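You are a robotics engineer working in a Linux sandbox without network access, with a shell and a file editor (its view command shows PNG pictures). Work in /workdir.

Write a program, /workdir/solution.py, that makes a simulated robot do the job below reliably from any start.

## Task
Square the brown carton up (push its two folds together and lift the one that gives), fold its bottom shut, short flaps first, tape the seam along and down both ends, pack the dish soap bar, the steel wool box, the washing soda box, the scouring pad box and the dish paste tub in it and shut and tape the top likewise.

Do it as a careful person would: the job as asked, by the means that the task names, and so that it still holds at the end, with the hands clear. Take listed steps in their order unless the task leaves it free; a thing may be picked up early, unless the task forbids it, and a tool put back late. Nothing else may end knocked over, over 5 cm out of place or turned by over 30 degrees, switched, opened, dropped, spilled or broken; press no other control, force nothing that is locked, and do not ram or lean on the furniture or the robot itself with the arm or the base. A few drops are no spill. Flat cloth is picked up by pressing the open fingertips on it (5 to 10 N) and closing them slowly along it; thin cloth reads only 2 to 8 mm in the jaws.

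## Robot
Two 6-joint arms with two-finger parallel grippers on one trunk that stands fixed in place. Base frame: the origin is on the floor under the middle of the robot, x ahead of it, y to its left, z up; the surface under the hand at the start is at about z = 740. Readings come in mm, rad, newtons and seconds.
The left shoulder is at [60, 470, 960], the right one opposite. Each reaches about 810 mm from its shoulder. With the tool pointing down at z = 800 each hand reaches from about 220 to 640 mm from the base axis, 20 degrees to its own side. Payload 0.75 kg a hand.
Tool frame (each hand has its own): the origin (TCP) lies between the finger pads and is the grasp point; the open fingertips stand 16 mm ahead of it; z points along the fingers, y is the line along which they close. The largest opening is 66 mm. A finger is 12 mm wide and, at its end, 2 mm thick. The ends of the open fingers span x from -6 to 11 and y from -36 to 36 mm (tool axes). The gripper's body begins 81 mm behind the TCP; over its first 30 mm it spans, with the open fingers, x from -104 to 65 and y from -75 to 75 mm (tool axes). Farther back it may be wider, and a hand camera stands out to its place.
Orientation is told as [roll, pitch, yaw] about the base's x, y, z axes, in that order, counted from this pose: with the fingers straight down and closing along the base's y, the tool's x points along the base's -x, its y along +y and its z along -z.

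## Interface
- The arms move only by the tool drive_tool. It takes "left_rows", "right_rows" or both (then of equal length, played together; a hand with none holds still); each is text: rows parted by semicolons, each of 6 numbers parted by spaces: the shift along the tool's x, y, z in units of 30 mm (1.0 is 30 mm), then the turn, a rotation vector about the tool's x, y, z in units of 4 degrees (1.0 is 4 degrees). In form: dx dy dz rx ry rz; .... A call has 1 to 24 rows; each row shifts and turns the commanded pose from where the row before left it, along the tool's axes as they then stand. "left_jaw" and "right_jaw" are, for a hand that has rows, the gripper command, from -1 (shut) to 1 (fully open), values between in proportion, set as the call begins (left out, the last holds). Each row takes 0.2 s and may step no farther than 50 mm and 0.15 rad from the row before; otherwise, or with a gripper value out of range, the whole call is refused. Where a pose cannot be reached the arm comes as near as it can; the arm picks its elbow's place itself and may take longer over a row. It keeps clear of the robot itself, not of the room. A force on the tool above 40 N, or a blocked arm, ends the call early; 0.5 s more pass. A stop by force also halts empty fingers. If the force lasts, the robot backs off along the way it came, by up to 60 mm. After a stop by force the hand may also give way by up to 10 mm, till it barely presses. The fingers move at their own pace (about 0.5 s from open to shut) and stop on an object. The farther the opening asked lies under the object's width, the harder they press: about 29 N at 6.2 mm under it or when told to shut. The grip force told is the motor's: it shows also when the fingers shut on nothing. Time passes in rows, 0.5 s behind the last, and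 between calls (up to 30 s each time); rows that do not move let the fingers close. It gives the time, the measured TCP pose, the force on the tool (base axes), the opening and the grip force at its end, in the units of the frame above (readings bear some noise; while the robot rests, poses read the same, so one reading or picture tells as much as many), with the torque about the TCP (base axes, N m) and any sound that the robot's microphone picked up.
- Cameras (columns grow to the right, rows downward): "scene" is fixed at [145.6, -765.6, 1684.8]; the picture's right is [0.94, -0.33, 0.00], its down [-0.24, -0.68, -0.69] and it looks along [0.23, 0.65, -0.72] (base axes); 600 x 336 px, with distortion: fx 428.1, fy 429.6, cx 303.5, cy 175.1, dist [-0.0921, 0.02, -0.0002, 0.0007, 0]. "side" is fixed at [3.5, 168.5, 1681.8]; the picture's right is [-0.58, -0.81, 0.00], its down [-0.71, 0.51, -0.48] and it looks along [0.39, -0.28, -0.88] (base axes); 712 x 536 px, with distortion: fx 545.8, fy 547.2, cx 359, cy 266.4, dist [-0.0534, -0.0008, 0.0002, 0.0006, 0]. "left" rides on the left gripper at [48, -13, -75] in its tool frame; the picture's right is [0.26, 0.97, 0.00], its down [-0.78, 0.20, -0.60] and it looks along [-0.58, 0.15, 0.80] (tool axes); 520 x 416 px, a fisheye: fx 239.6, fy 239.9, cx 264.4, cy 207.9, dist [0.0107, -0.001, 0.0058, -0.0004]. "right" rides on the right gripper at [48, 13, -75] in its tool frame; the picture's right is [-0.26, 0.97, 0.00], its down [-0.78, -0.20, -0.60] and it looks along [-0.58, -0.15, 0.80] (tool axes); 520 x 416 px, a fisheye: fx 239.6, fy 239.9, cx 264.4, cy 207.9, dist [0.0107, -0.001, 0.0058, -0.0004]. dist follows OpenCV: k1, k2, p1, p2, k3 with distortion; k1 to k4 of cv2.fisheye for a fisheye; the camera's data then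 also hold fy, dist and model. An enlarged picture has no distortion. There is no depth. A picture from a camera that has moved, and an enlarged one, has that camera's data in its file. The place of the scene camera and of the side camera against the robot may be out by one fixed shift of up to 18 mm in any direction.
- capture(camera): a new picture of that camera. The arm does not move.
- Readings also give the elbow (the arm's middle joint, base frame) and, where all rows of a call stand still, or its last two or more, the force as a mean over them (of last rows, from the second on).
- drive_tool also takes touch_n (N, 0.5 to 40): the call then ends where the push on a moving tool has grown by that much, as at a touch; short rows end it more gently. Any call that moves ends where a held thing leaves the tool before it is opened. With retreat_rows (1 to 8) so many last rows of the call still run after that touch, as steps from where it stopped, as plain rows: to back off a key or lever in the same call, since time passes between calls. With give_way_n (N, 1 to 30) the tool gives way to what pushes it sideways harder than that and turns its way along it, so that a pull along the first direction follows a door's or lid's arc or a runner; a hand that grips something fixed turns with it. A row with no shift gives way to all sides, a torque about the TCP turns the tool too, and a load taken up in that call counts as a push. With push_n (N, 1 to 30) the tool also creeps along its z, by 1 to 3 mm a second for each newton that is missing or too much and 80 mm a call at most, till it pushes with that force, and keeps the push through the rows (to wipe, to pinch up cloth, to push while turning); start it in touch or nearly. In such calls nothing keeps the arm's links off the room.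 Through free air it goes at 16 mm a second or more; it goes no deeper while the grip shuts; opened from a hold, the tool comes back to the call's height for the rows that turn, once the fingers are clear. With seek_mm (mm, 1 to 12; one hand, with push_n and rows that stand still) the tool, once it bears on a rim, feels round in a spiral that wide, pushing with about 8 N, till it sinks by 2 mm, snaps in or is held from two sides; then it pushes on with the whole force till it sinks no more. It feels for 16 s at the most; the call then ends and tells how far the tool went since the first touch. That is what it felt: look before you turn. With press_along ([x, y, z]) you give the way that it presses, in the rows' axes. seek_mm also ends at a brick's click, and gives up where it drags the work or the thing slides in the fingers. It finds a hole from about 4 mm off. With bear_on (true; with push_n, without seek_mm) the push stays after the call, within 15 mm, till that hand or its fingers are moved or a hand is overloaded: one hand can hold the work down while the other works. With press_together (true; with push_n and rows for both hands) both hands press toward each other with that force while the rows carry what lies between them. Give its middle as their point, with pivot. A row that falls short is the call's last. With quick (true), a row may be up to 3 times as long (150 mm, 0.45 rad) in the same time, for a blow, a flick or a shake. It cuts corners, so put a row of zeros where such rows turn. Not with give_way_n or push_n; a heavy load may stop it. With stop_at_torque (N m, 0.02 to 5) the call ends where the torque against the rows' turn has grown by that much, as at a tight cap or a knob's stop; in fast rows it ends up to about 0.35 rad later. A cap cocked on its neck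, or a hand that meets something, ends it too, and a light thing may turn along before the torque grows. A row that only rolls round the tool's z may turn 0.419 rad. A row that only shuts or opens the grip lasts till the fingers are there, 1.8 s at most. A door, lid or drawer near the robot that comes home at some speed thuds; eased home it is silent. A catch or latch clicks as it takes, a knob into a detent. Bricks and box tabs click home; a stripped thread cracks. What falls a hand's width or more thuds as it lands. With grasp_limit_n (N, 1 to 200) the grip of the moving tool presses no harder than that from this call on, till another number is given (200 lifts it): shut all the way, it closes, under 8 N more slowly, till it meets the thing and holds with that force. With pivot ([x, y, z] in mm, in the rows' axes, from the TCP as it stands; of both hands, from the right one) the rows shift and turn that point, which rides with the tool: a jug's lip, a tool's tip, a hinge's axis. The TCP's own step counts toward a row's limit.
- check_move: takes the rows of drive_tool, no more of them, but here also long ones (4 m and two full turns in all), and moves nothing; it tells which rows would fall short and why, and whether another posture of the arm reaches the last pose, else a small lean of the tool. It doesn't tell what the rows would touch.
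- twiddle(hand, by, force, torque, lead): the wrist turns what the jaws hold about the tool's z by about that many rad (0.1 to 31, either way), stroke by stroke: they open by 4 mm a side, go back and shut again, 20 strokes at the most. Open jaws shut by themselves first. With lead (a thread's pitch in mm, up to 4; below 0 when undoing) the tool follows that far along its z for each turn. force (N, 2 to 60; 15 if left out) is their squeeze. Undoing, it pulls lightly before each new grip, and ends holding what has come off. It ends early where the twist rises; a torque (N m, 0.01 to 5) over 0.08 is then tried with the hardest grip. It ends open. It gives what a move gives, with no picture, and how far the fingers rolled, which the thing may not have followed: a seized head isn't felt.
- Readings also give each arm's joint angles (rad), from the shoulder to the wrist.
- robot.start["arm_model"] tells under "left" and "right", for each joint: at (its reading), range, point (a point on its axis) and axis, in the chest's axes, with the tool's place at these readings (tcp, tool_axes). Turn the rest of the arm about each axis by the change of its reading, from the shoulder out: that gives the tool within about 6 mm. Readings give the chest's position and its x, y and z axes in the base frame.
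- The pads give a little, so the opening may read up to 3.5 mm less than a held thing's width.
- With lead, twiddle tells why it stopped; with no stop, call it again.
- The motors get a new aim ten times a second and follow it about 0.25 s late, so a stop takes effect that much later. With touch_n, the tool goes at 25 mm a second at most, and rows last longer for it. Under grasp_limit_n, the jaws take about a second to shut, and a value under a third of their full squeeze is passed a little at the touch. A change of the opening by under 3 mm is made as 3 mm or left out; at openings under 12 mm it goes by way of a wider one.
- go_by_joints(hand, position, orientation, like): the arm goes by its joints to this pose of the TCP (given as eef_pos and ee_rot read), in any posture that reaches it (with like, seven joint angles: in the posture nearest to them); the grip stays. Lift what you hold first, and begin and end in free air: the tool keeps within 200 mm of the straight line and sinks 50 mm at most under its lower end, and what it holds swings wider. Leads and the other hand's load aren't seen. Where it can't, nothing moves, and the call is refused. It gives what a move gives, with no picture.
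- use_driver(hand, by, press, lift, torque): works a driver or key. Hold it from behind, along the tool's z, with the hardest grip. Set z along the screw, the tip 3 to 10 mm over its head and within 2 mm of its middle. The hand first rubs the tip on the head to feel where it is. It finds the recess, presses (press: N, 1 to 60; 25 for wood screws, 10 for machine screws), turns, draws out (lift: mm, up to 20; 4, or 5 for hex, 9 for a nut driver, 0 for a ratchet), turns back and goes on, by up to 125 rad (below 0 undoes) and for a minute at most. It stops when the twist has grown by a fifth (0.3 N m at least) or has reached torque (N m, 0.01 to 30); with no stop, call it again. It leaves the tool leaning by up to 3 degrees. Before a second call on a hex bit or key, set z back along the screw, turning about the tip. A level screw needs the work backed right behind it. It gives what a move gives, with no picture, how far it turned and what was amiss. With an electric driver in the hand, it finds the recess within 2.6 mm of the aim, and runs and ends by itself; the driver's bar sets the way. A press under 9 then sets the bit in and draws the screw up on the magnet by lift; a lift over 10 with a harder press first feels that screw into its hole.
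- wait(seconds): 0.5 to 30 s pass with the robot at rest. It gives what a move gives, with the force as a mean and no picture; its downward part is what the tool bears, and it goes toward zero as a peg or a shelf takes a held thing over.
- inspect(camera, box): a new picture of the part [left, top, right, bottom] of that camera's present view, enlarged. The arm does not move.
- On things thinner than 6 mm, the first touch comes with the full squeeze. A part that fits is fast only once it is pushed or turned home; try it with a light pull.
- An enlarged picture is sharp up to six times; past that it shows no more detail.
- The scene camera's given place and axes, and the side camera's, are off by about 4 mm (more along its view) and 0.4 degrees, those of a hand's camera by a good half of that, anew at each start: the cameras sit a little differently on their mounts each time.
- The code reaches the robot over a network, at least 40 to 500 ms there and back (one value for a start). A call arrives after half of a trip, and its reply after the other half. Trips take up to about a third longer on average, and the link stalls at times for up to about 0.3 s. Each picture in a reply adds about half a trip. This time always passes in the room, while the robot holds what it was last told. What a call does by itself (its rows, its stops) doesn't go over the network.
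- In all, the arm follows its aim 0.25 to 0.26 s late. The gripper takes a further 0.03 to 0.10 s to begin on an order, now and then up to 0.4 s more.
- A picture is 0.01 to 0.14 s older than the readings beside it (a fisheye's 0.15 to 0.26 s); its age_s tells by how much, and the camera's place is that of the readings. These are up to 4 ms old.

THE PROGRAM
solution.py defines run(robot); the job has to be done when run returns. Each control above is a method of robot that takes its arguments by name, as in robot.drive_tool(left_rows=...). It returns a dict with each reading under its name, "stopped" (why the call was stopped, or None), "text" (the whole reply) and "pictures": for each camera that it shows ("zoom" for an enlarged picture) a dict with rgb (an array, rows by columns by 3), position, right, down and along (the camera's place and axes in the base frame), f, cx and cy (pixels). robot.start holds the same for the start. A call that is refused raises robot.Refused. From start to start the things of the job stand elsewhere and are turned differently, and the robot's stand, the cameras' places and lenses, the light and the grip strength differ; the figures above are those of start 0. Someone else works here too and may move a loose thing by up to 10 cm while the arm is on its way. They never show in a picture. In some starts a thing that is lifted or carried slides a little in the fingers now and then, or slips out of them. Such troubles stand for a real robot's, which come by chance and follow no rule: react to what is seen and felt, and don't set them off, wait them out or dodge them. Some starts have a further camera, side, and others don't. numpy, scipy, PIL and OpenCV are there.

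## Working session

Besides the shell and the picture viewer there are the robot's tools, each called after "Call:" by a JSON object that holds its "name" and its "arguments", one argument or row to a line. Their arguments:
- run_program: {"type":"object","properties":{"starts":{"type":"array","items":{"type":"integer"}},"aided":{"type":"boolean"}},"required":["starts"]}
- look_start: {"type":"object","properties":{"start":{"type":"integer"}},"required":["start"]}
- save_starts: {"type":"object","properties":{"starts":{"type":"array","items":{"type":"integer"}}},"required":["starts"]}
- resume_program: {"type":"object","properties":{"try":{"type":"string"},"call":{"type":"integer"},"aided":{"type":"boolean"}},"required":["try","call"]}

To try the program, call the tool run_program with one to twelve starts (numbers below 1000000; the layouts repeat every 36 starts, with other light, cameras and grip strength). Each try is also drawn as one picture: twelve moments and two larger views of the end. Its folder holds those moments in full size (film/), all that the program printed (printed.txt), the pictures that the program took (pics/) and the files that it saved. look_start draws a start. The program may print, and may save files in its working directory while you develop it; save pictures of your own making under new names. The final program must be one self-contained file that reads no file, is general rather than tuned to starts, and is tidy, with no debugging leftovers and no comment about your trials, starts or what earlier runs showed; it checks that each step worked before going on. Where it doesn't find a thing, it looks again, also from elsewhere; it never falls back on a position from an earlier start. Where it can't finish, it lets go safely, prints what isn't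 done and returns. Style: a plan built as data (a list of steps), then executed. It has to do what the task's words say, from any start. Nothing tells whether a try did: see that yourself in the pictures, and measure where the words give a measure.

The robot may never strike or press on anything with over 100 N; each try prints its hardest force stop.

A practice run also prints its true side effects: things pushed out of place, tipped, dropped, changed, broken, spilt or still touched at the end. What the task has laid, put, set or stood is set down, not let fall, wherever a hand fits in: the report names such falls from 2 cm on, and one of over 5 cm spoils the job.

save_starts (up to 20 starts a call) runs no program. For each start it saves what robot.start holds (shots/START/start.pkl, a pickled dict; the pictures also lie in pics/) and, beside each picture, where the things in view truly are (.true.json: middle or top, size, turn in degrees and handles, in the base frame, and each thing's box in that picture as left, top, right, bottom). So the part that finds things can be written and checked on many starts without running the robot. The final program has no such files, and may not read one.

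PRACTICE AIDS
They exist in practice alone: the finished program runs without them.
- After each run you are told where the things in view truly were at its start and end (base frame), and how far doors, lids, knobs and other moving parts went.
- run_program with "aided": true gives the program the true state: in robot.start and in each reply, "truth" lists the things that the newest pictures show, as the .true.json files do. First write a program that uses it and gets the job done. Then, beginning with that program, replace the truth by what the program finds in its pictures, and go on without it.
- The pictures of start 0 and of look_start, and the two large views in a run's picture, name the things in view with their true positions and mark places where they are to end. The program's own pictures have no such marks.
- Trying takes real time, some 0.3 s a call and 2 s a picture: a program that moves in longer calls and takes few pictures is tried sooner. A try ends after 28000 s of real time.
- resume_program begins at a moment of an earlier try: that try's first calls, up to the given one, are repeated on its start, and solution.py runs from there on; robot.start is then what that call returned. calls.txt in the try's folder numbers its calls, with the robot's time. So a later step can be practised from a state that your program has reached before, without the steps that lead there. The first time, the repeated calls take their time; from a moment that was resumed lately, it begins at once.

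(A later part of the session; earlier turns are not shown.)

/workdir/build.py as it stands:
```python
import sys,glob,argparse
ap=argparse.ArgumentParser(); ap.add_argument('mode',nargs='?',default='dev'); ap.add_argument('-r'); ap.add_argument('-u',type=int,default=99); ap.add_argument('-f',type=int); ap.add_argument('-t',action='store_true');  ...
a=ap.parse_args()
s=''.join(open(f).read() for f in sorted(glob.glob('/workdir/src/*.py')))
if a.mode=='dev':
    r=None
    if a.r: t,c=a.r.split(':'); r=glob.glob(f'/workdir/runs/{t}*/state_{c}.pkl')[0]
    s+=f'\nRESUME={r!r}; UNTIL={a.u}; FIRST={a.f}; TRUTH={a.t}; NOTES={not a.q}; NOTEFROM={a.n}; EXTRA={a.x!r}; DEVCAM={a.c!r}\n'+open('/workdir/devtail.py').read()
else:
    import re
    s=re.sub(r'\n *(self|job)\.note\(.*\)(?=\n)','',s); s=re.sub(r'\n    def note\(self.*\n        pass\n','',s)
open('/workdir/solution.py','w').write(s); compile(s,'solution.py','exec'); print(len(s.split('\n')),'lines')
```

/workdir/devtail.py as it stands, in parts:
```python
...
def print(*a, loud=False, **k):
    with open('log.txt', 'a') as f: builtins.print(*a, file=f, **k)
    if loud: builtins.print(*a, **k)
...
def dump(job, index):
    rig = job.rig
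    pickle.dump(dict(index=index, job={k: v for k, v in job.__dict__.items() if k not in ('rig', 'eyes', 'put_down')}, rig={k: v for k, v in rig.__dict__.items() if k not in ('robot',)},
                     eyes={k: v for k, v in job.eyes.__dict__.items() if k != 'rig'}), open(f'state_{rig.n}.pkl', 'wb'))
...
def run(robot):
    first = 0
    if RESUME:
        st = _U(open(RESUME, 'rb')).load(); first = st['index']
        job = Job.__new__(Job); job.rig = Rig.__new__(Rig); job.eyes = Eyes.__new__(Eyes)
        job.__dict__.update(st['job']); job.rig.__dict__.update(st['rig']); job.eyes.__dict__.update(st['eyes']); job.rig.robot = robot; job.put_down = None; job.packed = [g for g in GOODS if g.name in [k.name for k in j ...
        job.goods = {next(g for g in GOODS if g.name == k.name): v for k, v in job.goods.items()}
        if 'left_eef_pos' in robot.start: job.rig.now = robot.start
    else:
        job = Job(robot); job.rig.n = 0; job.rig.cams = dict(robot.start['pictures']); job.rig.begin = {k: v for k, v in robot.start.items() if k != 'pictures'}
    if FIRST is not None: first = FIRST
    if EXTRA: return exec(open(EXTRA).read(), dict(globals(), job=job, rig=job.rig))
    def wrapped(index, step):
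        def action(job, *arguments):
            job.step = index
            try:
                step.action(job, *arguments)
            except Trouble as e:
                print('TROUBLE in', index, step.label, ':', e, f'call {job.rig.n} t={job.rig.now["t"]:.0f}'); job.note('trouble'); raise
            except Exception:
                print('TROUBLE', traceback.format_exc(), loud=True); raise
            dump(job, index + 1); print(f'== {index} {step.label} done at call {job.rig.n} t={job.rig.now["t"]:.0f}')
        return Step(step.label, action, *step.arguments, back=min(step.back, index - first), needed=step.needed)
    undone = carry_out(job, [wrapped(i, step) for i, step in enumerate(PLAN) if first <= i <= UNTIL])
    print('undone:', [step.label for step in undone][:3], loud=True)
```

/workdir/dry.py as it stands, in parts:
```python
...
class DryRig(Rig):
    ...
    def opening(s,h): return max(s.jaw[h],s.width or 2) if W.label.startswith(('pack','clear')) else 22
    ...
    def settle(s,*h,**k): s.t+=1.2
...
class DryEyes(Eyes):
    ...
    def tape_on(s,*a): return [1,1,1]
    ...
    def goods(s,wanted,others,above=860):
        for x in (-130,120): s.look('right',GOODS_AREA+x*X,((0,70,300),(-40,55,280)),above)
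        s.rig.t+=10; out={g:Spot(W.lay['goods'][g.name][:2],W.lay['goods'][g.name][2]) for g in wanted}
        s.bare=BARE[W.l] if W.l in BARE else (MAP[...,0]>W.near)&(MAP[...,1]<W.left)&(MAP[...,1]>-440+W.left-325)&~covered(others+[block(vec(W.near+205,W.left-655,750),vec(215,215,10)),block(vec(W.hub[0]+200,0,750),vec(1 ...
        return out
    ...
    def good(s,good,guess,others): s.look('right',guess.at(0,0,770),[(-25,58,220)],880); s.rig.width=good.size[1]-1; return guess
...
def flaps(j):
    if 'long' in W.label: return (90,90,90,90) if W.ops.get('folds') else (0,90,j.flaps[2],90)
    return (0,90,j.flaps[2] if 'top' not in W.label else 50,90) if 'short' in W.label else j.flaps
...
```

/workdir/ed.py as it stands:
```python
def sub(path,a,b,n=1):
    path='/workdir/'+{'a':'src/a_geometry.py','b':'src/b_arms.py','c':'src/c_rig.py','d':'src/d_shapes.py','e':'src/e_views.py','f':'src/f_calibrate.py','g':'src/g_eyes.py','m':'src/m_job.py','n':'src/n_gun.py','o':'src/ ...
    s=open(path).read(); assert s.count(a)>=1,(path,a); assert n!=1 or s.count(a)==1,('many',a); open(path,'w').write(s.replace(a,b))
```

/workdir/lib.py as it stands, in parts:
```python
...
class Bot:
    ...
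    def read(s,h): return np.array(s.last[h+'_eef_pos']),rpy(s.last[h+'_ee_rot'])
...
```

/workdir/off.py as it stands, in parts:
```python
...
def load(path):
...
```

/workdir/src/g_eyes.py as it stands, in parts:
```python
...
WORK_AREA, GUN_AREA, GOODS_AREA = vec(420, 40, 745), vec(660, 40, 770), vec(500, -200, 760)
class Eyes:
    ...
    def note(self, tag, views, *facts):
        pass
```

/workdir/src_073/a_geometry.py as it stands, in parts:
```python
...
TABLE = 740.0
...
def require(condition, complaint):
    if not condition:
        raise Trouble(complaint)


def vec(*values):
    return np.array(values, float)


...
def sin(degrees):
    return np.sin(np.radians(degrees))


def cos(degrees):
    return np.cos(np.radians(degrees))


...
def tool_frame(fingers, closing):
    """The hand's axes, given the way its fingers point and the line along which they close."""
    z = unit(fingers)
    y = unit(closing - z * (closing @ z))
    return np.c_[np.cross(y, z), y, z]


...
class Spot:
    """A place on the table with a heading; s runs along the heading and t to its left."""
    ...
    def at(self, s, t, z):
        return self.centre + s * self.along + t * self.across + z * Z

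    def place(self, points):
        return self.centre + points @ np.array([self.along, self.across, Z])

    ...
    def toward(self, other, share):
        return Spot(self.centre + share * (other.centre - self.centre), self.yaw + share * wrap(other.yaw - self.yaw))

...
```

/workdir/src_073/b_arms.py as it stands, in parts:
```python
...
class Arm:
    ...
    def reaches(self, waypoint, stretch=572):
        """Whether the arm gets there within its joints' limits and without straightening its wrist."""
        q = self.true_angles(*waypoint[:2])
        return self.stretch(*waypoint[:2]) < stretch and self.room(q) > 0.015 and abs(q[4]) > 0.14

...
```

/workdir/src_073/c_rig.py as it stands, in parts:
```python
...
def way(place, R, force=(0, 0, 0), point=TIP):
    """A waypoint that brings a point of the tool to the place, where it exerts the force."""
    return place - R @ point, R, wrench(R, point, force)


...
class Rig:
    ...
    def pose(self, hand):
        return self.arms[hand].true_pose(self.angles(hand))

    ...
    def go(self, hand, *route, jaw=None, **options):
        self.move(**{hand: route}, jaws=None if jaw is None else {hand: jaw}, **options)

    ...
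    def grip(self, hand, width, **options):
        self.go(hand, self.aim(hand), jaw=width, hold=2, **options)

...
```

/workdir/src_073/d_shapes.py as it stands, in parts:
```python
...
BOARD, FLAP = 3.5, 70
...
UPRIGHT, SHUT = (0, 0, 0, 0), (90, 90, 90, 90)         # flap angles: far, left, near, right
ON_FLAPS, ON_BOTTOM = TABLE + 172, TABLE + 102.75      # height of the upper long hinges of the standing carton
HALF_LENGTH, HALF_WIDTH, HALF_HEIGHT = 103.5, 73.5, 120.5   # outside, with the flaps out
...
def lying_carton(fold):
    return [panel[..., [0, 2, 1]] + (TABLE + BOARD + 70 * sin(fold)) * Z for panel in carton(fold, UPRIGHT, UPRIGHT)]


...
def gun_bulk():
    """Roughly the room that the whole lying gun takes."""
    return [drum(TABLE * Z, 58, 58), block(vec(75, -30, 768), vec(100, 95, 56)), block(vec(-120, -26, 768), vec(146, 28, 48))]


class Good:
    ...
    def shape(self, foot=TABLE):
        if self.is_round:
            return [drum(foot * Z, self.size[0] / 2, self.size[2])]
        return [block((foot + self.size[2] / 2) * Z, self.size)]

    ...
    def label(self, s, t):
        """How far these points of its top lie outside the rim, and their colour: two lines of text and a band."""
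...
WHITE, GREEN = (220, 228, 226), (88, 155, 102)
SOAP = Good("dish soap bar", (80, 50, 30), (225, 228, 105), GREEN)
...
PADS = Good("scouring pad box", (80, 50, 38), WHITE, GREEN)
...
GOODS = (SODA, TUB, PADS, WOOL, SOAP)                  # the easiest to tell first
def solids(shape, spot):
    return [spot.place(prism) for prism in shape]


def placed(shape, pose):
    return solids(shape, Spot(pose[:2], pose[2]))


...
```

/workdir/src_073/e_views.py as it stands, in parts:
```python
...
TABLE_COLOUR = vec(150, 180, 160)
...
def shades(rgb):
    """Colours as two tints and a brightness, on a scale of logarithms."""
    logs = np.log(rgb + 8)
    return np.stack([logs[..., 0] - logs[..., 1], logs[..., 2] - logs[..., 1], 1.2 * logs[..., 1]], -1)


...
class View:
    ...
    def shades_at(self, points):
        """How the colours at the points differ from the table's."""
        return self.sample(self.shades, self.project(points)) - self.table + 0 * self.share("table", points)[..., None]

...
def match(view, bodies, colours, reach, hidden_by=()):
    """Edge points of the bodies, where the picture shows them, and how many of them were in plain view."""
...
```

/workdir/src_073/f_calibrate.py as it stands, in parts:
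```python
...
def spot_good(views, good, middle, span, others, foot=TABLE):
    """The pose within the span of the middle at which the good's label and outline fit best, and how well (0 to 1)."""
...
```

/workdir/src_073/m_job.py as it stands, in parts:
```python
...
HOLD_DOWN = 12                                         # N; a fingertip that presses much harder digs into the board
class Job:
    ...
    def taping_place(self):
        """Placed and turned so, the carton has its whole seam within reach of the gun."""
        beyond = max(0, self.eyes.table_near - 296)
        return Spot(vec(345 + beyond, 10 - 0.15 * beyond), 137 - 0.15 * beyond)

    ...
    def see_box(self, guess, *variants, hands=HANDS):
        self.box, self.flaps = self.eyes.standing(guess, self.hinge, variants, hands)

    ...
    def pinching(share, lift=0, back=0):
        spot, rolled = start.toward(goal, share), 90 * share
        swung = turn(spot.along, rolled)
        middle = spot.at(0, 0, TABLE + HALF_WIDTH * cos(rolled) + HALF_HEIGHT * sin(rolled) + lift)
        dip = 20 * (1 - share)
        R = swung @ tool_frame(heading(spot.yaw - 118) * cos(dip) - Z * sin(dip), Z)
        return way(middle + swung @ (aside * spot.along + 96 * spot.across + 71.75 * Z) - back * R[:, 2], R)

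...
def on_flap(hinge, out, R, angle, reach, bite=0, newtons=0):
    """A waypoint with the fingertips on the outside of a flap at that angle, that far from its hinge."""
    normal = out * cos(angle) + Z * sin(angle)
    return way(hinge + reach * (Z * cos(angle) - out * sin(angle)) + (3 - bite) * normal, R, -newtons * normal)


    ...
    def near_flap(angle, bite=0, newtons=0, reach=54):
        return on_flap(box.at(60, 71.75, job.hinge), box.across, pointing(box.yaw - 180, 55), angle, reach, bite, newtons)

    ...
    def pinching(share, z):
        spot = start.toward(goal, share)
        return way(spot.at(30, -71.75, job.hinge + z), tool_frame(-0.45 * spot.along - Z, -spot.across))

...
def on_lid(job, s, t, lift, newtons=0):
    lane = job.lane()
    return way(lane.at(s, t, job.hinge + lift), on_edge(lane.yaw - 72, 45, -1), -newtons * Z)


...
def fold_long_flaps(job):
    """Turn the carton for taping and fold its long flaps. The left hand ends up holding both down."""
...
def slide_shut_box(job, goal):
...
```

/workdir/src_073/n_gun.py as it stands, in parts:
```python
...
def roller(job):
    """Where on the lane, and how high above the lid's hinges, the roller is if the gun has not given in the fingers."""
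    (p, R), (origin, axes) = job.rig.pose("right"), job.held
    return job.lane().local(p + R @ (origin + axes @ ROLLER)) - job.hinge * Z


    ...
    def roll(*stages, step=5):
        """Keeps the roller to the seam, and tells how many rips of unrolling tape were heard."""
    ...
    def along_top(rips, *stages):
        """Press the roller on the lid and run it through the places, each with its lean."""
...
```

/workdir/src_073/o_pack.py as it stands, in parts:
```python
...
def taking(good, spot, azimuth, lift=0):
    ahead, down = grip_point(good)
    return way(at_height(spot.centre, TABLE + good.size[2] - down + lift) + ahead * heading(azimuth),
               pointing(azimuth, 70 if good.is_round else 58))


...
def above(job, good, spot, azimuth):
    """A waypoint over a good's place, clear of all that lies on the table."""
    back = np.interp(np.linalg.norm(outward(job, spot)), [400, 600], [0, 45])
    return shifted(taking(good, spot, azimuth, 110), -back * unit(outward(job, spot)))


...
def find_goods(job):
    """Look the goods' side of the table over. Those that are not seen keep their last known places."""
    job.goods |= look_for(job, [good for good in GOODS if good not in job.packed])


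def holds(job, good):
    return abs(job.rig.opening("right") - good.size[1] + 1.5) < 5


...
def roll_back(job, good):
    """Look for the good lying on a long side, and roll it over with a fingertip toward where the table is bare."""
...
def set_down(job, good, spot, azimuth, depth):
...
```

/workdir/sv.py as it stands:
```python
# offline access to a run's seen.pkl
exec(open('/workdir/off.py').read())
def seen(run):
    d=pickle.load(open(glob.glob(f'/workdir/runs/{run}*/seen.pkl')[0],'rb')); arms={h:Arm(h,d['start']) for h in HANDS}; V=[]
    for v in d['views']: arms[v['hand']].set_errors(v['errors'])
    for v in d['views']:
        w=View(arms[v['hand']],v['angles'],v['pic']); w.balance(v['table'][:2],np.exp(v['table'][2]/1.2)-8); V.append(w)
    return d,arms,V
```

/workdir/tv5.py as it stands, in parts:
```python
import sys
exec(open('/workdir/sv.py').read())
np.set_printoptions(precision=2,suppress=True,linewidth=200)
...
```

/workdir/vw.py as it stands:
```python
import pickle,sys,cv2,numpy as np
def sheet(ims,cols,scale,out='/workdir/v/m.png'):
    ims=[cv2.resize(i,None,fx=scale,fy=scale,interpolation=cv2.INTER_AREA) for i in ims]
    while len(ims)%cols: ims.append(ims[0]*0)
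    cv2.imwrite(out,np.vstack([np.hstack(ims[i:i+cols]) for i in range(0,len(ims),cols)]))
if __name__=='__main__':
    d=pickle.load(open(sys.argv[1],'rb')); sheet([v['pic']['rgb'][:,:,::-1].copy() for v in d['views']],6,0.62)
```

```bash
cd /workdir && cat > e1.py <<'E'
from ed import sub
# tape check
sub('g','''    def tape_on(self, views, box, hinge):
        """The shares of the left end, the seam and the right end that show tape: more orange or shinier than the card beside it."""
        faces = [(side * box.along, [box.at(side * HALF_LENGTH, 0, hinge - down) for down in (10, 29, 48)]) for side in (1, -1)]
        faces.insert(1, (Z, [box.at(s, 0, hinge + BOARD) for s in range(-90, 91, 20)]))
        shares = []
''','''    def tape_gaps(self, views, box, hinge):
        """How many places on the seam and the ends show no tape, which is more orange or shinier than the card beside it."""
        faces = [(side * box.along, [box.at(side * HALF_LENGTH, 0, hinge - down) for down in (10, 29, 48)]) for side in (1, -1)]
        faces.append((Z, [box.at(s, 0, hinge + BOARD) for s in range(-90, 91, 20)]))
        gaps = 0
''')
sub('g','''            shares.append(np.mean(contrast > 0.08))
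            self.note("tape", views, contrast)
        return shares
''','''            gaps += (contrast < 0.1).sum()
            self.note("tape", views, contrast)
        return gaps
''')
sub('n','''    left, seam, right = job.eyes.tape_on(views, job.box, job.hinge)
    require(seam > 0.75 and min(left, right) > 0.6, "the tape has gaps")
''','''    require(not job.eyes.tape_gaps(views, job.box, job.hinge), "the tape has gaps")
''')
sub('n','''    def along_top(rips, *stages):
        """Press the roller on the lid and run it through the places, each with its lean."""
        for more in (0, 2, 4):
            if more:
                roll(*[(s, 24, lean) for s, lean in stages[::-1]], step=8)
            if roll(*[(s, 12 - 2 * more, lean, 2, -np.interp(lean, [25, 42], [10, 7]) - more) for s, lean in stages], step=6) >= rips:
                return
''','''    def along_top(rips, *stages):
        """Press the roller on the lid and run it through the places, each with its lean."""
        level = np.clip(roller(job)[2] + 2, 3, 12)
        for more in (0, 2, 4):
            if more:
                roll(*[(s, 24, lean) for s, lean in stages[::-1]], step=8)
            pressed = [(s, level - 2 * more, lean, 2, -np.interp(lean, [25, 42], [10, 7]) - more) for s, lean in stages]
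            if roll(*pressed, step=6) >= rips:
                return
''')
sub('n','''    along_top(1, (35, 26), (85, 40), (100, 44))
''','''    along_top(1, (35, 26), (85, 40), (108, 46))
    job.flaps, job.taped = SHUT, True
''')
sub('n','''    job.flaps = SHUT
    rig.go("left", on_lid(job, 45, 50, 20)''','''    rig.go("left", on_lid(job, 45, 50, 20)''')
sub('m','''        self.fold, self.flaps, self.goods, self.packed = 0, UPRIGHT, {}, []
''','''        self.fold, self.flaps, self.taped, self.goods, self.packed = 0, UPRIGHT, False, {}, []
''')
sub('m','''    job.hinge, job.box, job.flaps = ON_BOTTOM, goal, UPRIGHT
''','''    job.hinge, job.box, job.flaps, job.taped = ON_BOTTOM, goal, UPRIGHT, False
''')
sub('m','''def fold_long_flaps(job):
    """Turn the carton for taping and fold its long flaps. The left hand ends up holding both down."""
    rig, places = job.rig, {"left": -6, "right": -30}
''','''def fold_long_flaps(job):
    """Turn the carton for taping and fold its long flaps. The left hand ends up holding both down."""
    rig, goal, places = job.rig, job.taping_place(), {"left": -6, "right": -30}
''')
sub('m','''    far, _, near, _ = job.flaps
    goal = job.taping_place()
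    if far < 25:
''','''    if job.taped:
        slide_shut_box(job, goal)
        rig.go("left", on_lid(job, 55, -9, 90), on_lid(job, 55, -9, 20), jaw=0)
        rig.settle("left")
        return rig.go("left", on_lid(job, 55, -9, 2), on_lid(job, 55, -9, 2, HOLD_DOWN), step=8, hold=1)
    far, _, near, _ = job.flaps
    if far < 25:
''')
# trap
sub('m','''def on_flap(hinge, out, R, angle, reach, bite=0, newtons=0):
    """A waypoint with the fingertips on the outside of a flap at that angle, that far from its hinge."""
    normal = out * cos(angle) + Z * sin(angle)
    return way(hinge + reach * (Z * cos(angle) - out * sin(angle)) + (3 - bite) * normal, R, -newtons * normal)
''','''def on_flap(hinge, out, R, angle, reach, bite=0, newtons=0):
    """A waypoint with the fingertips on the outside of a flap at that angle, that far from its hinge."""
    normal = out * cos(angle) + Z * sin(angle)
    return way(hinge + reach * (Z * cos(angle) - out * sin(angle)) + (3 - bite) * normal, R, -newtons * normal)
''')
sub('m','''    rig.go("left", near_flap(0), *[near_flap(angle, 0, 6) for angle in (15, 30, 45, 60, 75, 88)], step=8, hold=1)
''','''    wiping = [near_flap(angle, 0, 6, np.interp(angle, [0, 45], [64, 48])) for angle in (15, 30, 45, 60, 75, 88)]
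    rig.go("left", near_flap(0, reach=64), *wiping, step=8, hold=1)
''')
sub('m','''near_flap(0, -30, reach=115), near_flap(0, -18))''','''near_flap(0, -30, reach=115), near_flap(0, -18, reach=64))''')
sub('m','''    job.see_box(box, (0, 88, 50, 88), UPRIGHT)
    require(min(job.flaps[1::2]) > 65, "a short flap still stands")
''','''    job.see_box(box, (0, 88, 50, 88), (0, 88, 0, 88), UPRIGHT)
    require(min(job.flaps[1::2]) > 65 and job.flaps[2] > 30, "the short flaps are not trapped")
''')
sub('m','''    def pinching(share, z):
        spot = start.toward(goal, share)
        return way(spot.at(30, -71.75, job.hinge + z), tool_frame(-0.45 * spot.along - Z, -spot.across))

    rig.go("left", pinching(0, 95), jaw=36)
''','''    def pinching(share, z):
        spot = start.toward(goal, share)
        return way(spot.at(s, -71.75, job.hinge + z), tool_frame(-0.45 * spot.along - Z, -spot.across))

    for s in (30, 45, 60, 75):
        if rig.arms["left"].reaches(pinching(0, 40), 575):
            break
    rig.go("left", pinching(0, 95), jaw=36)
''')
sub('m','''    job.box = goal
    job.note("turned")
''','''    job.box = goal
    job.note("turned")
    require(rig.opening("left") > 0.8, "the far flap is not in the fingers")
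''')
sub('z','''fold_short_flaps_on_goods),''','''fold_short_flaps_on_goods, back=1),''')
# goods
sub('o','''        if not spot:
            job.goods.pop(good, None)
            find_goods(job)
            if good not in job.goods:
                roll_back(job, good)
            continue
''','''        if not spot:
            job.goods.pop(good, None)
            find_goods(job)
            spot = job.goods.get(good)
        if not spot:
            roll_back(job, good)
            continue
''')
sub('o','''        job.put_down = lambda: set_down(job, good, spot, azimuth, depth)
    else:
        rig.grip("right", 66)
    rig.go("right", taking(good, spot, azimuth, 45), above(job, good, spot, azimuth), step=15)
''','''        job.put_down = lambda: holds(job, good) and set_down(job, good, spot, azimuth, depth)
    else:
        rig.grip("right", 66)
    rig.go("right", taking(good, spot, azimuth, 45), above(job, good, spot, azimuth), step=15)
''')
E
python3 e1.py; grep -h "standing carton" runs/07[23]*/log.txt >/dev/null; for f in runs/07[0-3]*/log.txt; do grep -B1 "== 20" $f | head -1 | cut -c1-130; done; grep -A12 "def reaches" src/b_arms.py; cat dry.py | head -80
```

```text
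   eyes #460 standing carton: [382.64, 12.03, 87.69, 0.95, 88.32, 49.94, 88.37] 0.94 355
   eyes #435 standing carton: [383.19, 9.17, 85.46, 0.08, 88.55, 49.71, 87.75] 0.97 342
   eyes #444 standing carton: [382.85, 7.11, 86.15, -0.38, 88.58, 52.46, 88.04] 0.93 342
   eyes #527 standing carton: [384.24, 9.9, 87.2, 0.78, 88.61, 52.63, 87.81] 0.92 362
   eyes #416 standing carton: [380.45, 6.48, 86.59, 0.08, 88.56, 52.39, 88.09] 0.96 360
   eyes #487 standing carton: [380.28, 12.76, 86.27, -0.28, 88.55, 50.89, 88.38] 0.97 347
   eyes #462 standing carton: [381.46, 12.31, 86.59, 0.67, 88.58, 50.47, 88.18] 0.94 343
   eyes #552 standing carton: [378.33, 8.53, 87.65, 0.03, 88.52, 52.48, 87.99] 0.92 343
   eyes #560 standing carton: [379.45, 9.43, 87.02, 0.57, 88.54, 53.47, 87.81] 0.92 335
   eyes #525 standing carton: [382.18, 9.17, 86.54, -0.44, 88.4, 53.55, 87.6] 0.95 353
   eyes #529 standing carton: [383.1, 9.32, 86.99, 0.8, 88.57, 50.79, 88.19] 0.89 350
   eyes #497 standing carton: [387.0, 12.93, 85.49, 0.73, 88.54, 50.19, 88.24] 0.94 351
   eyes #560 standing carton: [382.32, 8.07, 87.42, -0.45, 88.49, 53.34, 87.87] 0.95 378
   eyes #526 standing carton: [381.88, 14.35, 87.26, 0.56, 88.6, 50.32, 88.3] 0.93 345
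   eyes #447 standing carton: [382.01, 6.67, 86.81, -0.05, 88.54, 53.48, 87.89] 0.96 349
   eyes #480 standing carton: [381.33, 9.4, 87.37, -0.02, 88.57, 50.92, 88.15] 0.97 363
   eyes #728 standing carton: [393.07, 5.95, 86.86, -0.67, 88.4, 50.09, 88.14, 87.35, 0.0, 0.0] 0.98 363
   eyes #551 standing carton: [383.68, 7.86, 86.92, -0.38, 88.13, 52.97, 87.9, 87.65, 0.0, 0.0] 0.95 362
   eyes #529 standing carton: [384.67, 8.24, 84.77, -1.35, 88.41, 52.62, 88.21, 87.85, 0.0, 0.0] 0.96 349
   eyes #531 standing carton: [383.2, 6.38, 87.42, -0.09, 88.21, 52.67, 87.81, 87.51, 0.0, 0.0] 0.97 402
   eyes #508 standing carton: [383.87, 12.32, 86.57, 0.9, 88.62, 51.66, 88.02, 87.03, 0.0, 0.0] 0.97 359
   eyes #546 standing carton: [383.31, 9.69, 85.98, 0.23, 88.42, 52.6, 87.98, 87.52, 0.0, 0.0] 0.96 357
   eyes #527 standing carton: [382.11, 12.53, 85.33, -0.21, 88.49, 50.71, 88.37, 87.57, 0.0, 0.0] 0.97 351
   eyes #692 standing carton: [381.95, 6.05, 88.07, -0.58, 88.28, 50.93, 88.11, 87.53, 0.0, 0.0] 0.98 364
   eyes #448 standing carton: [413.94, 4.3, 67.14, 1.03, 88.49, 50.43, 88.23, 87.38, 0.0, 0.0] 0.96 385
   eyes #507 standing carton: [386.17, 10.9, 86.47, -0.17, 88.38, 51.92, 88.46, 87.87, 0.0, 0.0] 0.96 357
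    def reaches(self, waypoint, stretch=572):
        """Whether the arm gets there within its joints' limits and without straightening its wrist."""
        q = self.true_angles(*waypoint[:2])
        return self.stretch(*waypoint[:2]) < stretch and self.room(q) > 0.015 and abs(q[4]) > 0.14

    def command(self, q, way, push):
        """The pose to ask for so that the soft joints come to rest at q while the tool exerts push."""
        p, _, points, axes = self.chain(q)
        torque = np.cross(axes, p - points) @ push[:3] / 1000 + axes @ push[3:]
        load = SHOULDER_LIFT * 1.3e-3 * np.hypot(*(points[4] - self.shoulder)[:2]) / 62
        sag = 1.385 * load - SHOULDER_LIFT * 4.9e-3
        return self.forward(q + (JOINT_LAG + load) * way - sag + self.trim + torque / JOINT_STIFFNESS)
"""offline dry run: python3 dry.py [layouts...]  (-v: all warnings; -s a:b step range to report)"""
import sys,os
exec(open('/workdir/off.py').read())
from collections import defaultdict
L=pickle.load(open('/workdir/layouts.pkl','rb')); ST=pickle.load(open('/workdir/shots/20/start.pkl','rb'))
def box_pts(x0,x1,y0,y1,d0,d1,sp=12):
    ax=[np.linspace(a,b,max(2,int(abs(b-a)/sp)+1)) for a,b in ((x0,x1),(y0,y1),(16-d0,16-d1))]; P=np.stack(np.meshgrid(*ax),-1).reshape(-1,3)
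    on=sum((P[:,i]==ax[i][0])|(P[:,i]==ax[i][-1]) for i in range(3)); return P[on>=2] if sp<20 else P[on>=1]
PARTS={'rail':box_pts(-30,30,-75,75,92,120),'bigcam':box_pts(-104,-60,-22,22,108,155),'cam':box_pts(45,65,-24,24,88,108),'body':box_pts(-30,30,-30,30,120,230,20)}
def depth(P,prism):
    ring,other=prism; cap=np.cross(ring[1]-ring[0],ring[2]-ring[1]); n=np.vstack([np.cross(np.roll(ring,-1,axis=0)-ring,other-ring),cap,cap]); a=np.vstack([ring,ring[0],other[0]])
    n*=np.sign(((a-(ring+other).mean(0)/2)*n).sum(1))[:,None]; n/=np.linalg.norm(n,axis=1)[:,None]; d=P@n.T-(a*n).sum(1); return np.where(d.max(1)>0,np.linalg.norm(np.maximum(d,0),axis=1) if len(n)==6 else d.max(1),d.max(1)).min()
def index(arm,q,gunat,wt):
    p,R,pts,ax=arm.chain(q); S,E,Wr=pts[0],pts[2],pts[3]; r=lambda P:(P-S)@heading(np.degrees(q[0]))/1000
    return 9.81*(0.793*r(S+(E-S)*0.68)+0.322*r(E+(Wr-E)*.35)+0.415*r(E+(Wr-E)*.84)+.115*r(Wr+40*R[:,2])+.45*r(Wr+95*R[:,2])+.17*r(Wr+150*R[:,2]))+wt*r(gunat)
class World: pass
class DryRig(Rig):
    def __init__(s):
        s.arms={h:Arm(h,ST) for h in HANDS}; s.now=dict(ST); s.t=0; s.jaw={h:66 for h in HANDS}; s.sounds=''; s.width=None
        for h in HANDS: Rig.take_over(s,h)
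    def angles(s,h): return s.arms[h].aim_q if s.arms[h].aim_q is not None else Rig.angles(s,h)
    def lag(s,h): return vec(0,0,20*(W.step==3))
    def opening(s,h): return max(s.jaw[h],s.width or 2) if W.label.startswith(('pack','clear')) else 22
    def tip(s,h,point=TIP): return Rig.tip(s,h,point)
    def wait(s,t): s.t+=t
    def settle(s,*h,**k): s.t+=1.2
    def play(s,rows,jaws,options):
        n=len(next(iter(rows.values()))); s.t+=n*.2+.8*-(-n//24); s.jaw.update(jaws); s.sounds='rip rip'; import inspect as I; line=next(f'{f.filename.split("/")[-1][0]}{f.lineno}' for f in I.stack(0) if f.filename.split('/')[-1][0] in 'mnog')
        for i in range(n):
            for h in rows:
                a=s.arms[h]; w,q,a.way=rows[h][i]; dq=abs(q-a.aim_q).max(); a.aim_q=q; a.push=w[2]; p,R=w[:2]; wr=p-a.hand*R[:,2]-a.shoulder
                for k,v in (('far',580-np.linalg.norm(wr)),('near',np.hypot(*wr[:2])-190),('room',(a.room(q)-.02)*100),('q4',(abs(q[4])-(.27 if W.job.held else .12))*100),('dq',(.5-dq)*100)): warn(h[0],k+(str(np.argmin(np.minimum(q-a.limits[:,0],a.limits[:,1]-q))) if k=='room' else ''),v,line)
            if 'right' in rows and s.arms['right'].way[1]<0 and s.arms['right'].push[2]>2.5-9*bool(W.job.held):
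                a=s.arms['right']; p,R=s.aim('right')[:2]; hd=W.job.held; warn('r','lift',(11.3-index(a,a.aim_q,p+R@(hd[0]+hd[1]@GUN_WEIGHT_AT) if hd else p+R@TIP,5 if hd else a.push[2]+.5))*10,line)
            if CLEAR and (i%2==0 or i==n-1): s.clear(rows,line)
        return True
    def clear(s,hands,line):
        j=W.job; obs={'beam':[block(vec(60,0,796),vec(200,1200,76))],'table':[block(vec(W.near+400,W.left-600,720),vec(800,1200,40))]}
        if j.gun and not j.held: obs['gun']=solids(gun_bulk()[:2],j.gun); obs['leaf']=[block(vec(W.hub[0]+135,W.hub[1]-30,900),vec(60,420,320))]
        if j.hinge and W.label not in ('turn the carton over',): obs['box']=solids(standing_carton(j.hinge,W.flaps(j)),j.box)
        obs['goods']=[b for g,sp in j.goods.items() for b in solids(g.shape(),sp)]
        cl={}
        for h in HANDS: p,R=s.aim(h)[:2]; cl[h]={k:p+P@R.T for k,P in PARTS.items()}
        if j.held:
            p,R=s.aim('right')[:2]; 
            if 'down' not in W.label: cl['right']['roll']=p+(j.held[0]+corners_of(gun_bulk()[:1])@j.held[1].T)@R.T
        for h in hands:
            for k,P in cl[h].items():
                c=P.mean(0)
                for name,S in obs.items():
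                    for b in S:
                        if (np.maximum(b.min((0,1))-P.max(0),P.min(0)-b.max((0,1)))).max()<8: warn(h[0],k+'-'+name,depth(P,b)-4,line)
        A,B=(np.concatenate(list(cl[h].values())+[s.tip(h)[None]]) for h in HANDS)
        if np.linalg.norm(A.mean(0)-B.mean(0))<400:
            from scipy.spatial import cKDTree; d,n1,n2=min((cKDTree(P).query(Q)[0].min(),a,b) for a,P in [*cl['left'].items(),('tip',s.tip('left')[None])] for b,Q in [*cl['right'].items(),('tip',s.tip('right')[None])]); warn('b',f'hands-{n1}-{n2}',d-25,line)
def warn(h,k,v,line):
    if v<0:
        key=(W.step,h,k,line); W.warn[key]=min(W.warn.get(key,0),v)
class DryEyes(Eyes):
    def picture(s,h): s.rig.t+=.2; return None
    def survey(s):
        s.from_aside(HANDS)
        for h in HANDS: s.look(h,WORK_AREA,ALL_ROUND); s.look(h,GUN_AREA,((25,45,250),(0,50,330))); s.rig.park(h)
        s.table_near,s.table_left=W.near,W.left; s.rig.t+=13; f=W.lay['flat']; return Spot(f[:2],f[2]),Spot(W.hub,W.lay['gunyaw'])
    def fit(s,name,views,model,colours,guess,*a): s.rig.t+=1.5; return 1,guess
    def tape_on(s,*a): return [1,1,1]
    def held_gun(s,o,a): return o,a
    def goods(s,wanted,others,above=860):
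        for x in (-130,120): s.look('right',GOODS_AREA+x*X,((0,70,300),(-40,55,280)),above)
        s.rig.t+=10; out={g:Spot(W.lay['goods'][g.name][:2],W.lay['goods'][g.name][2]) for g in wanted}
        s.bare=BARE[W.l] if W.l in BARE else (MAP[...,0]>W.near)&(MAP[...,1]<W.left)&(MAP[...,1]>-440+W.left-325)&~covered(others+[block(vec(W.near+205,W.left-655,750),vec(215,215,10)),block(vec(W.hub[0]+200,0,750),vec(170,2000,10))]+[b for g,sp in out.items() for b in solids(g.shape(),sp)],MAP)
        return out
    def still_shows(s,*a): return True
    def good(s,good,guess,others): s.look('right',guess.at(0,0,770),[(-25,58,220)],880); s.rig.width=good.size[1]-1; return guess
BARE=pickle.load(open('/workdir/bare.pkl','rb')); W=World(); exec(os.environ.get('SET','')); CLEAR='-q' not in sys.argv
def flaps(j):
    if 'long' in W.label: return (90,90,90,90) if W.ops.get('folds') else (0,90,j.flaps[2],90)
    return (0,90,j.flaps[2] if 'top' not in W.label else 50,90) if 'short' in W.label else j.flaps
W.flaps=flaps
def traced(name):
```

```bash
cd /workdir && sed -i 's/def tape_on(s,\*a): return \[1,1,1\]/def tape_gaps(s,*a): return 0/' dry.py && cat > gl.py <<'E'
import sys
exec(open('/workdir/sv.py').read())
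rows=[];D=[]
for r in sorted(glob.glob('/workdir/runs/073_*')+glob.glob('/workdir/runs/072_*')):
    d,arms,V=seen(r.split('/')[-1])
    for g in GOODS:
        done=set()
        for tag,n,vs,f in d['finds']:
            kind=(tag,len(vs)>3)
            if tag.replace('last ','')!=g.name or kind in done: continue
            t=[t for k,T in d['truth'] if k<=n for t in T if t['name']==g.name]
            if not t or np.linalg.norm(np.array(t[-1]['centre'][:2])-f[0][:2])>14: continue
            done.add(kind); pose=f[0]; sp=Spot(pose[:2],pose[2])
            s,tt=np.meshgrid(np.arange(-51,52,3.),np.arange(-51,52,3.)); grid=sp.place(np.stack([s,tt,0*s+TABLE+g.size[2]],-1).reshape(-1,3)).reshape(35,35,3)
            im=np.ma.median(np.ma.masked_invalid([V[k].shades_at(grid) for k in vs]),axis=0).filled(0)
            D.append((g.name,tag.startswith('last'),len(vs)>3,r[-12:],float(f[1]),im))
pickle.dump(D,open('gl.pkl','wb'))
E
python3 gl.py; cat > gl2.py <<'E'
exec(open('/workdir/off.py').read())
D=pickle.load(open('gl.pkl','rb'))
def rgb(im):
    s=im+shades(TABLE_COLOUR); G=s[...,2]/1.2
    return np.clip(np.exp(np.stack([s[...,1]+G,G,s[...,0]+G],-1))-8,0,255).astype(np.uint8)
rows=[]
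for g in (SOAP,PADS):
  for last,wide in ((0,1),(0,0),(1,0)):
    S=sorted([x for x in D if x[0]==g.name and x[1]==last and x[2]==wide],key=lambda x:x[4])
    S=[S[int(i)] for i in np.linspace(0,len(S)-1,10)]
    ims=[]
    s,t=np.meshgrid(np.arange(-51,52,3.),np.arange(-51,52,3.)); o,c=g.label(s,t)
    for im,sc in [((shades(c)-shades(TABLE_COLOUR))*(o<0)[...,None],0)]+[(x[5],x[4]) for x in S]:
        a=cv2.resize(rgb(im),None,fx=4,fy=4,interpolation=cv2.INTER_NEAREST); cv2.putText(a,'%.2f'%sc,(2,14),0,0.5,(0,0,255),1); ims.append(a)
    rows.append(np.hstack(ims))
cv2.imwrite('v/a.png',np.vstack(rows))
E
python3 gl2.py
```

```text
(no output)
```

View /workdir/v/a.png

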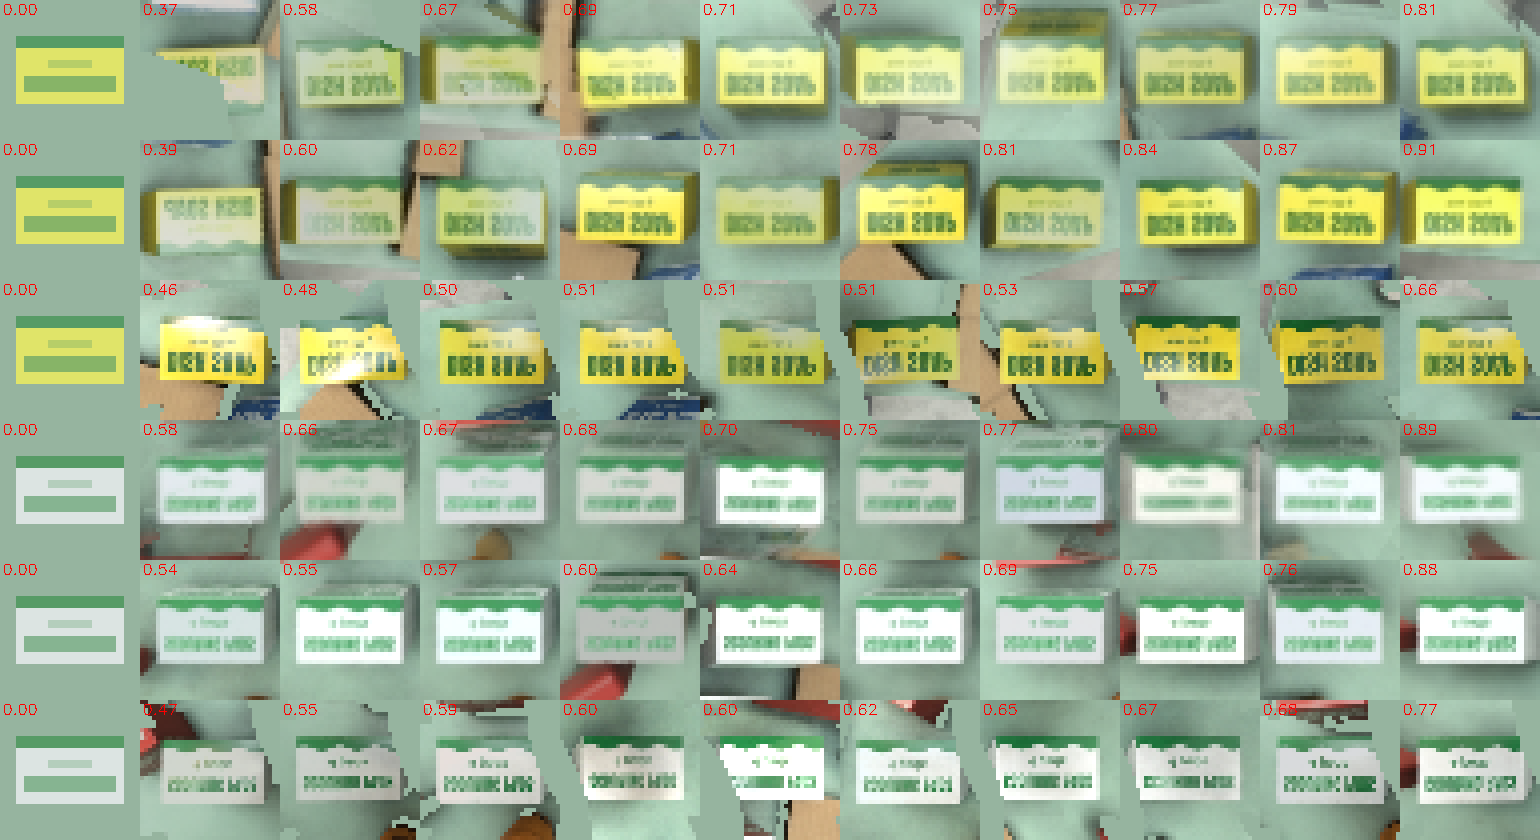

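```bash
cd /workdir && nproc && cat > gf.py <<'E'
import sys
exec(open('/workdir/sv.py').read())
from multiprocessing import Pool
def one(r):
    d,arms,V=seen(r.split('/')[-1]); F=d['finds']; out=[]
    sv=[x for x in F if x[0]=='survey'][0]; poses=sv[3][2]
    base=solids(lying_carton(2),Spot(poses[0][:2],poses[0][2]))+solids(gun_bulk(),Spot(poses[1][:2],poses[1][2]))
    first={}
    for tag,n,vs,f in F:
        if len(vs)>3 and tag in [g.name for g in GOODS] and n<62 and f[1]>0.6: first.setdefault(tag,(vs,f))
    for g in GOODS:
        if g.name not in first: continue
        others=base+[s for h in GOODS if h.name in first for s in placed(h.shape(),first[h.name][1][0])]
        vs=[V[k] for k in first[g.name][0]]
        out.append((g.name,spot_good(vs,g,GOODS_AREA,280,others)[1]))
    return out
R=sorted(glob.glob('/workdir/runs/073_*')+glob.glob('/workdir/runs/072_*'))
with Pool(4) as p: O=sum(p.map(one,R),[])
for g in GOODS: print(g.name,np.round(sorted([s for n,s in O if n==g.name])[-8:],2).tolist())
E
OMP_NUM_THREADS=1 timeout 550 python3 gf.py
```

```text
2
```

```bash
cd /workdir && pkill -f gf.py; sed -i "s/^R=.*/R=sorted(glob.glob('\/workdir\/runs\/073_*'))[:8]/; s/^with Pool.*/O=sum(map(one,R),[])/" gf.py && time timeout 500 python3 gf.py
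```

```text
washing soda box [0.51, 0.55, 0.56, 0.56, 0.59, 0.62, 0.62, 0.67]
dish paste tub [0.44, 0.45, 0.46, 0.46, 0.48, 0.48, 0.53, 0.55]
scouring pad box [0.36, 0.39, 0.39, 0.4, 0.41, 0.42, 0.43, 0.5]
steel wool box [0.52, 0.53, 0.54, 0.54, 0.54, 0.55, 0.55, 0.63]
dish soap bar [0.29, 0.3, 0.31, 0.32, 0.32, 0.33, 0.36, 0.44]
real	4m0.168s
user	4m59.753s
sys	0m16.394s
```

```bash
cd /workdir && cat > e1.py <<'E'
from ed import sub
sub('d','''    """One of the things to pack: its size, and the colours of its label's ground and ink."""

    def __init__(self, name, size, ground, ink, is_round=False):
        self.name, self.size, self.is_round = name, vec(*size), is_round
        self.ground, self.ink = vec(*ground), vec(*ink)
''','''    """One of the things to pack: its size, the colours of its label's ground and ink, and how well a picture has to match."""

    def __init__(self, name, size, ground, ink, likeness, is_round=False):
        self.name, self.size, self.is_round = name, vec(*size), is_round
        self.ground, self.ink, self.likeness = vec(*ground), vec(*ink), likeness
''')
sub('d','self.ground, self.ink)\n\n    def label','self.ground, self.ink, self.likeness)\n\n    def label')
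sub('d','(225, 228, 105), GREEN)','(225, 228, 105), GREEN, 0.5)')
sub('d','(90, 140, 215), WHITE)','(90, 140, 215), WHITE, 0.66)')
sub('d','(205, 85, 75), WHITE)','(205, 85, 75), WHITE, 0.72)')
sub('d','WHITE, GREEN)\nTUB','WHITE, GREEN, 0.55)\nTUB')
sub('d','(125, 80, 60), is_round','(125, 80, 60), 0.6, is_round')
sub('g','if score > 0.6:','if score > good.likeness:',2)
sub('g','return score > 0.5 and','return score > good.likeness - 0.15 and')
E
python3 e1.py; python3 build.py >/dev/null; (time python3 dry.py -q) 2>&1 | tail -40
```

```text
multiprocessing.pool.RemoteTraceback: 
"""
Traceback (most recent call last):
  File "/workdir/dry.py", line 106, in one
    j,info,w=dry(l,lo,hi,'-t' in sys.argv); return l,j.rig.t,info,w
             ~~~^^^^^^^^^^^^^^^^^^^^^^^^^^
  File "/workdir/dry.py", line 94, in dry
    try: f(j,*a)
         ~^^^^^^
  File "/workdir/src/m_job.py", line 349, in fold_long_flaps
    if job.taped:
       ^^^^^^^^^
AttributeError: 'Job' object has no attribute 'taped'
"""

The above exception was the direct cause of the following exception:

Traceback (most recent call last):
  File "/workdir/dry.py", line 108, in <module>
    for l,t,info,w in mp.Pool(2).imap(one,lays) if len(lays)>1 else map(one,lays):
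                      ^^^^^^^^^^^^^^^^^^^^^^^^^^^^^^^^^^^^^^^^^^^^^^^^^^^^^^^^^^^
AttributeError: 'Job' object has no attribute 'taped'

real	0m4.080s
user	0m6.934s
sys	0m0.448s
```

```bash
cd /workdir && sed -n 80,125p dry.py | cut -c1-260
```

```text
def traced(name):
    f=globals()[name]
    def g(*a,**k): W.ops[name]=W.ops.get(name,0)+1; W.log.append(name); return f(*a,**k)
    globals()[name]=g
for n in ('swing_handle','slide_gun','take_far_flap','drag','set_down'): traced(n)
Job.note=lambda j,tag,**k: W.ops.__setitem__('folds',1) if tag=='right folded' else None
def dry(lay,lo=0,hi=99,times=False):
    W.lay=L[lay]; W.hub=np.array(L[lay]['hub'])+[16,0]*0 if False else np.array(L[lay]['hub'],float); W.near,W.left=EDGES[lay]; W.warn={}; W.log=[]
    j=W.job=Job.__new__(Job); j.rig=DryRig(); j.eyes=DryEyes(j.rig); j.box=j.hinge=j.gun=j.gun_home=j.held=None; j.flaps=UPRIGHT; j.goods={}; j.fold=0; j.packed=[]; j.put_down=None; W.l=lay; info=[]
    global CLEAR; want='-q' not in sys.argv
    for W.step,st in enumerate(PLAN):
        W.label,f,a=st.label,st.action,st.arguments
        if W.step>hi: break
        W.ops={}; t=j.rig.t; CLEAR=want and W.step>=lo
        try: f(j,*a)
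        except Trouble as e: info.append(f'TROUBLE{W.step} {e}')
        if times: print(W.step,W.label,round(j.rig.t-t))
        if 0: info.append(f'box{W.step}={np.int32(j.box.centre[:2])},{j.box.yaw:.0f}')
        if W.step==2: W.area=work_area(j); W.after=dict(j.goods); info+=['STAYS '+g.name for g,sp in j.goods.items() if covered(W.area,corners_of(solids(g.shape(),sp))).any()]
        if W.step==6: info.append(f'ready={np.int32(j.gun.centre[:2]-W.hub)},{j.gun.yaw:.0f}')
        info+=[f'{W.step}:{k[:7]}'+(f'x{v}' if v>1 else '') for k,v in W.ops.items() if k!='folds' and (W.step,k) not in ((6,'swing_handle'),(7,'take_far_flap'),(22,'take_far_flap'),(27,'swing_handle'),(13,'take_far_flap'),(19,'take_far_flap'))or v>1]
    return j,info,{k:v for k,v in W.warn.items() if k[0]>=lo}
EDGES=pickle.load(open('/workdir/edges.pkl','rb'))
if __name__=='__main__':
    a=[x for x in sys.argv[1:] if not x.startswith('-') and ':' not in x]; lo,hi=next((map(int,x.split(':')) for x in sys.argv[1:] if ':' in x),(0,99)); lays=list(map(int,a)) or range(36)
    def one(l):
        j,info,w=dry(l,lo,hi,'-t' in sys.argv); return l,j.rig.t,info,w
    import multiprocessing as mp; ALL=defaultdict(dict)
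    for l,t,info,w in mp.Pool(2).imap(one,lays) if len(lays)>1 else map(one,lays):
        if '-i' in sys.argv or any('TROUBLE' in x or 'STAYS' in x for x in info): print(l,f't={t:.0f}',*info)
        for k,v in w.items(): ALL[k[:3]].setdefault(l,[0,set()]); ALL[k[:3]][l][0]=min(ALL[k[:3]][l][0],v); ALL[k[:3]][l][1].add(k[3])
    for k,d in sorted(ALL.items()):
        o=sorted(d,key=lambda l:d[l][0]); print(*k,f'n={len(d)}',' '.join(f'{l}:{d[l][0]:.0f}' for l in o[:4]),','.join(sorted(set().union(*[v[1] for v in d.values()]))))
```

```bash
cd /workdir && sed -i 's/j.fold=0; j.packed=\[\]/j.fold=0; j.taped=False; j.packed=[]/' dry.py && (time python3 dry.py -q) 2>&1 | tail -40; python3 dry.py 0 5 20:24 | tail -30
```

```text
2 t=1083 STAYS steel wool box STAYS dish soap bar 2:set_dowx2 ready=[ -9 -49],62 6:slide_g 27:slide_g
13 t=1163 1:drag STAYS dish soap bar 2:drag 2:set_dowx4 ready=[ -63 -104],62 6:slide_g 27:slide_g
18 t=1113 STAYS steel wool box 2:drag 2:set_dowx2 ready=[-28 -84],62 6:slide_g 18:drag 27:slide_g
21 t=1101 STAYS dish soap bar 2:set_dowx3 ready=[-24 -81],62 6:slide_g 27:slide_g
34 t=1183 1:dragx2 STAYS dish soap bar 2:drag 2:set_dowx3 ready=[-85 -74],62 6:slide_g 18:drag 27:slide_g
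1 l far n=6 15:-3 13:-3 8:-2 33:-2 n26,n28,n29,n30
3 l far n=3 4:-2 9:-2 19:-2 m157
3 l q4 n=2 6:-1 18:-1 m78,m80
4 l far n=15 1:-8 2:-8 8:-8 10:-8 m211
6 r dq n=1 32:-1 n77
6 r far n=5 5:-15 32:-3 11:-2 31:-1 n77,n79,n80
6 r room1 n=2 5:-11 32:-0 n77,n79,n80
7 l far n=1 5:-8 m290,m292
10 r lift n=36 30:-9 20:-8 19:-8 24:-6 n297
14 r near n=1 4:-12 g34
25 r lift n=36 30:-9 20:-8 19:-8 24:-7 n297
27 r dq n=1 33:-0 g34
27 r far n=15 5:-10 32:-3 1:-2 24:-2 n80,n82
27 r room1 n=9 5:-7 1:-2 34:-2 32:-0 n80,n82

real	1m46.557s
user	3m23.286s
sys	0m4.326s
22 b hands-rail-bigcam n=2 5:-9 0:-9 m304,m305,m344
24 b hands-cam-roll n=2 0:-17 5:-17 n207,n255
24 b hands-rail-roll n=2 5:-1 0:-1 n207
```

```bash
cd /workdir && python3 - <<'E'
from ed import sub
sub('devtail.py',"        if 'left_eef_pos' in robot.start:","        job.__dict__.setdefault('taped', first in (10, 11, 12, 25, 26, 27))\n        if 'left_eef_pos' in robot.start:")
E
python3 build.py -r 073_start955:403 -u 22
```

```text
2172 lines
```

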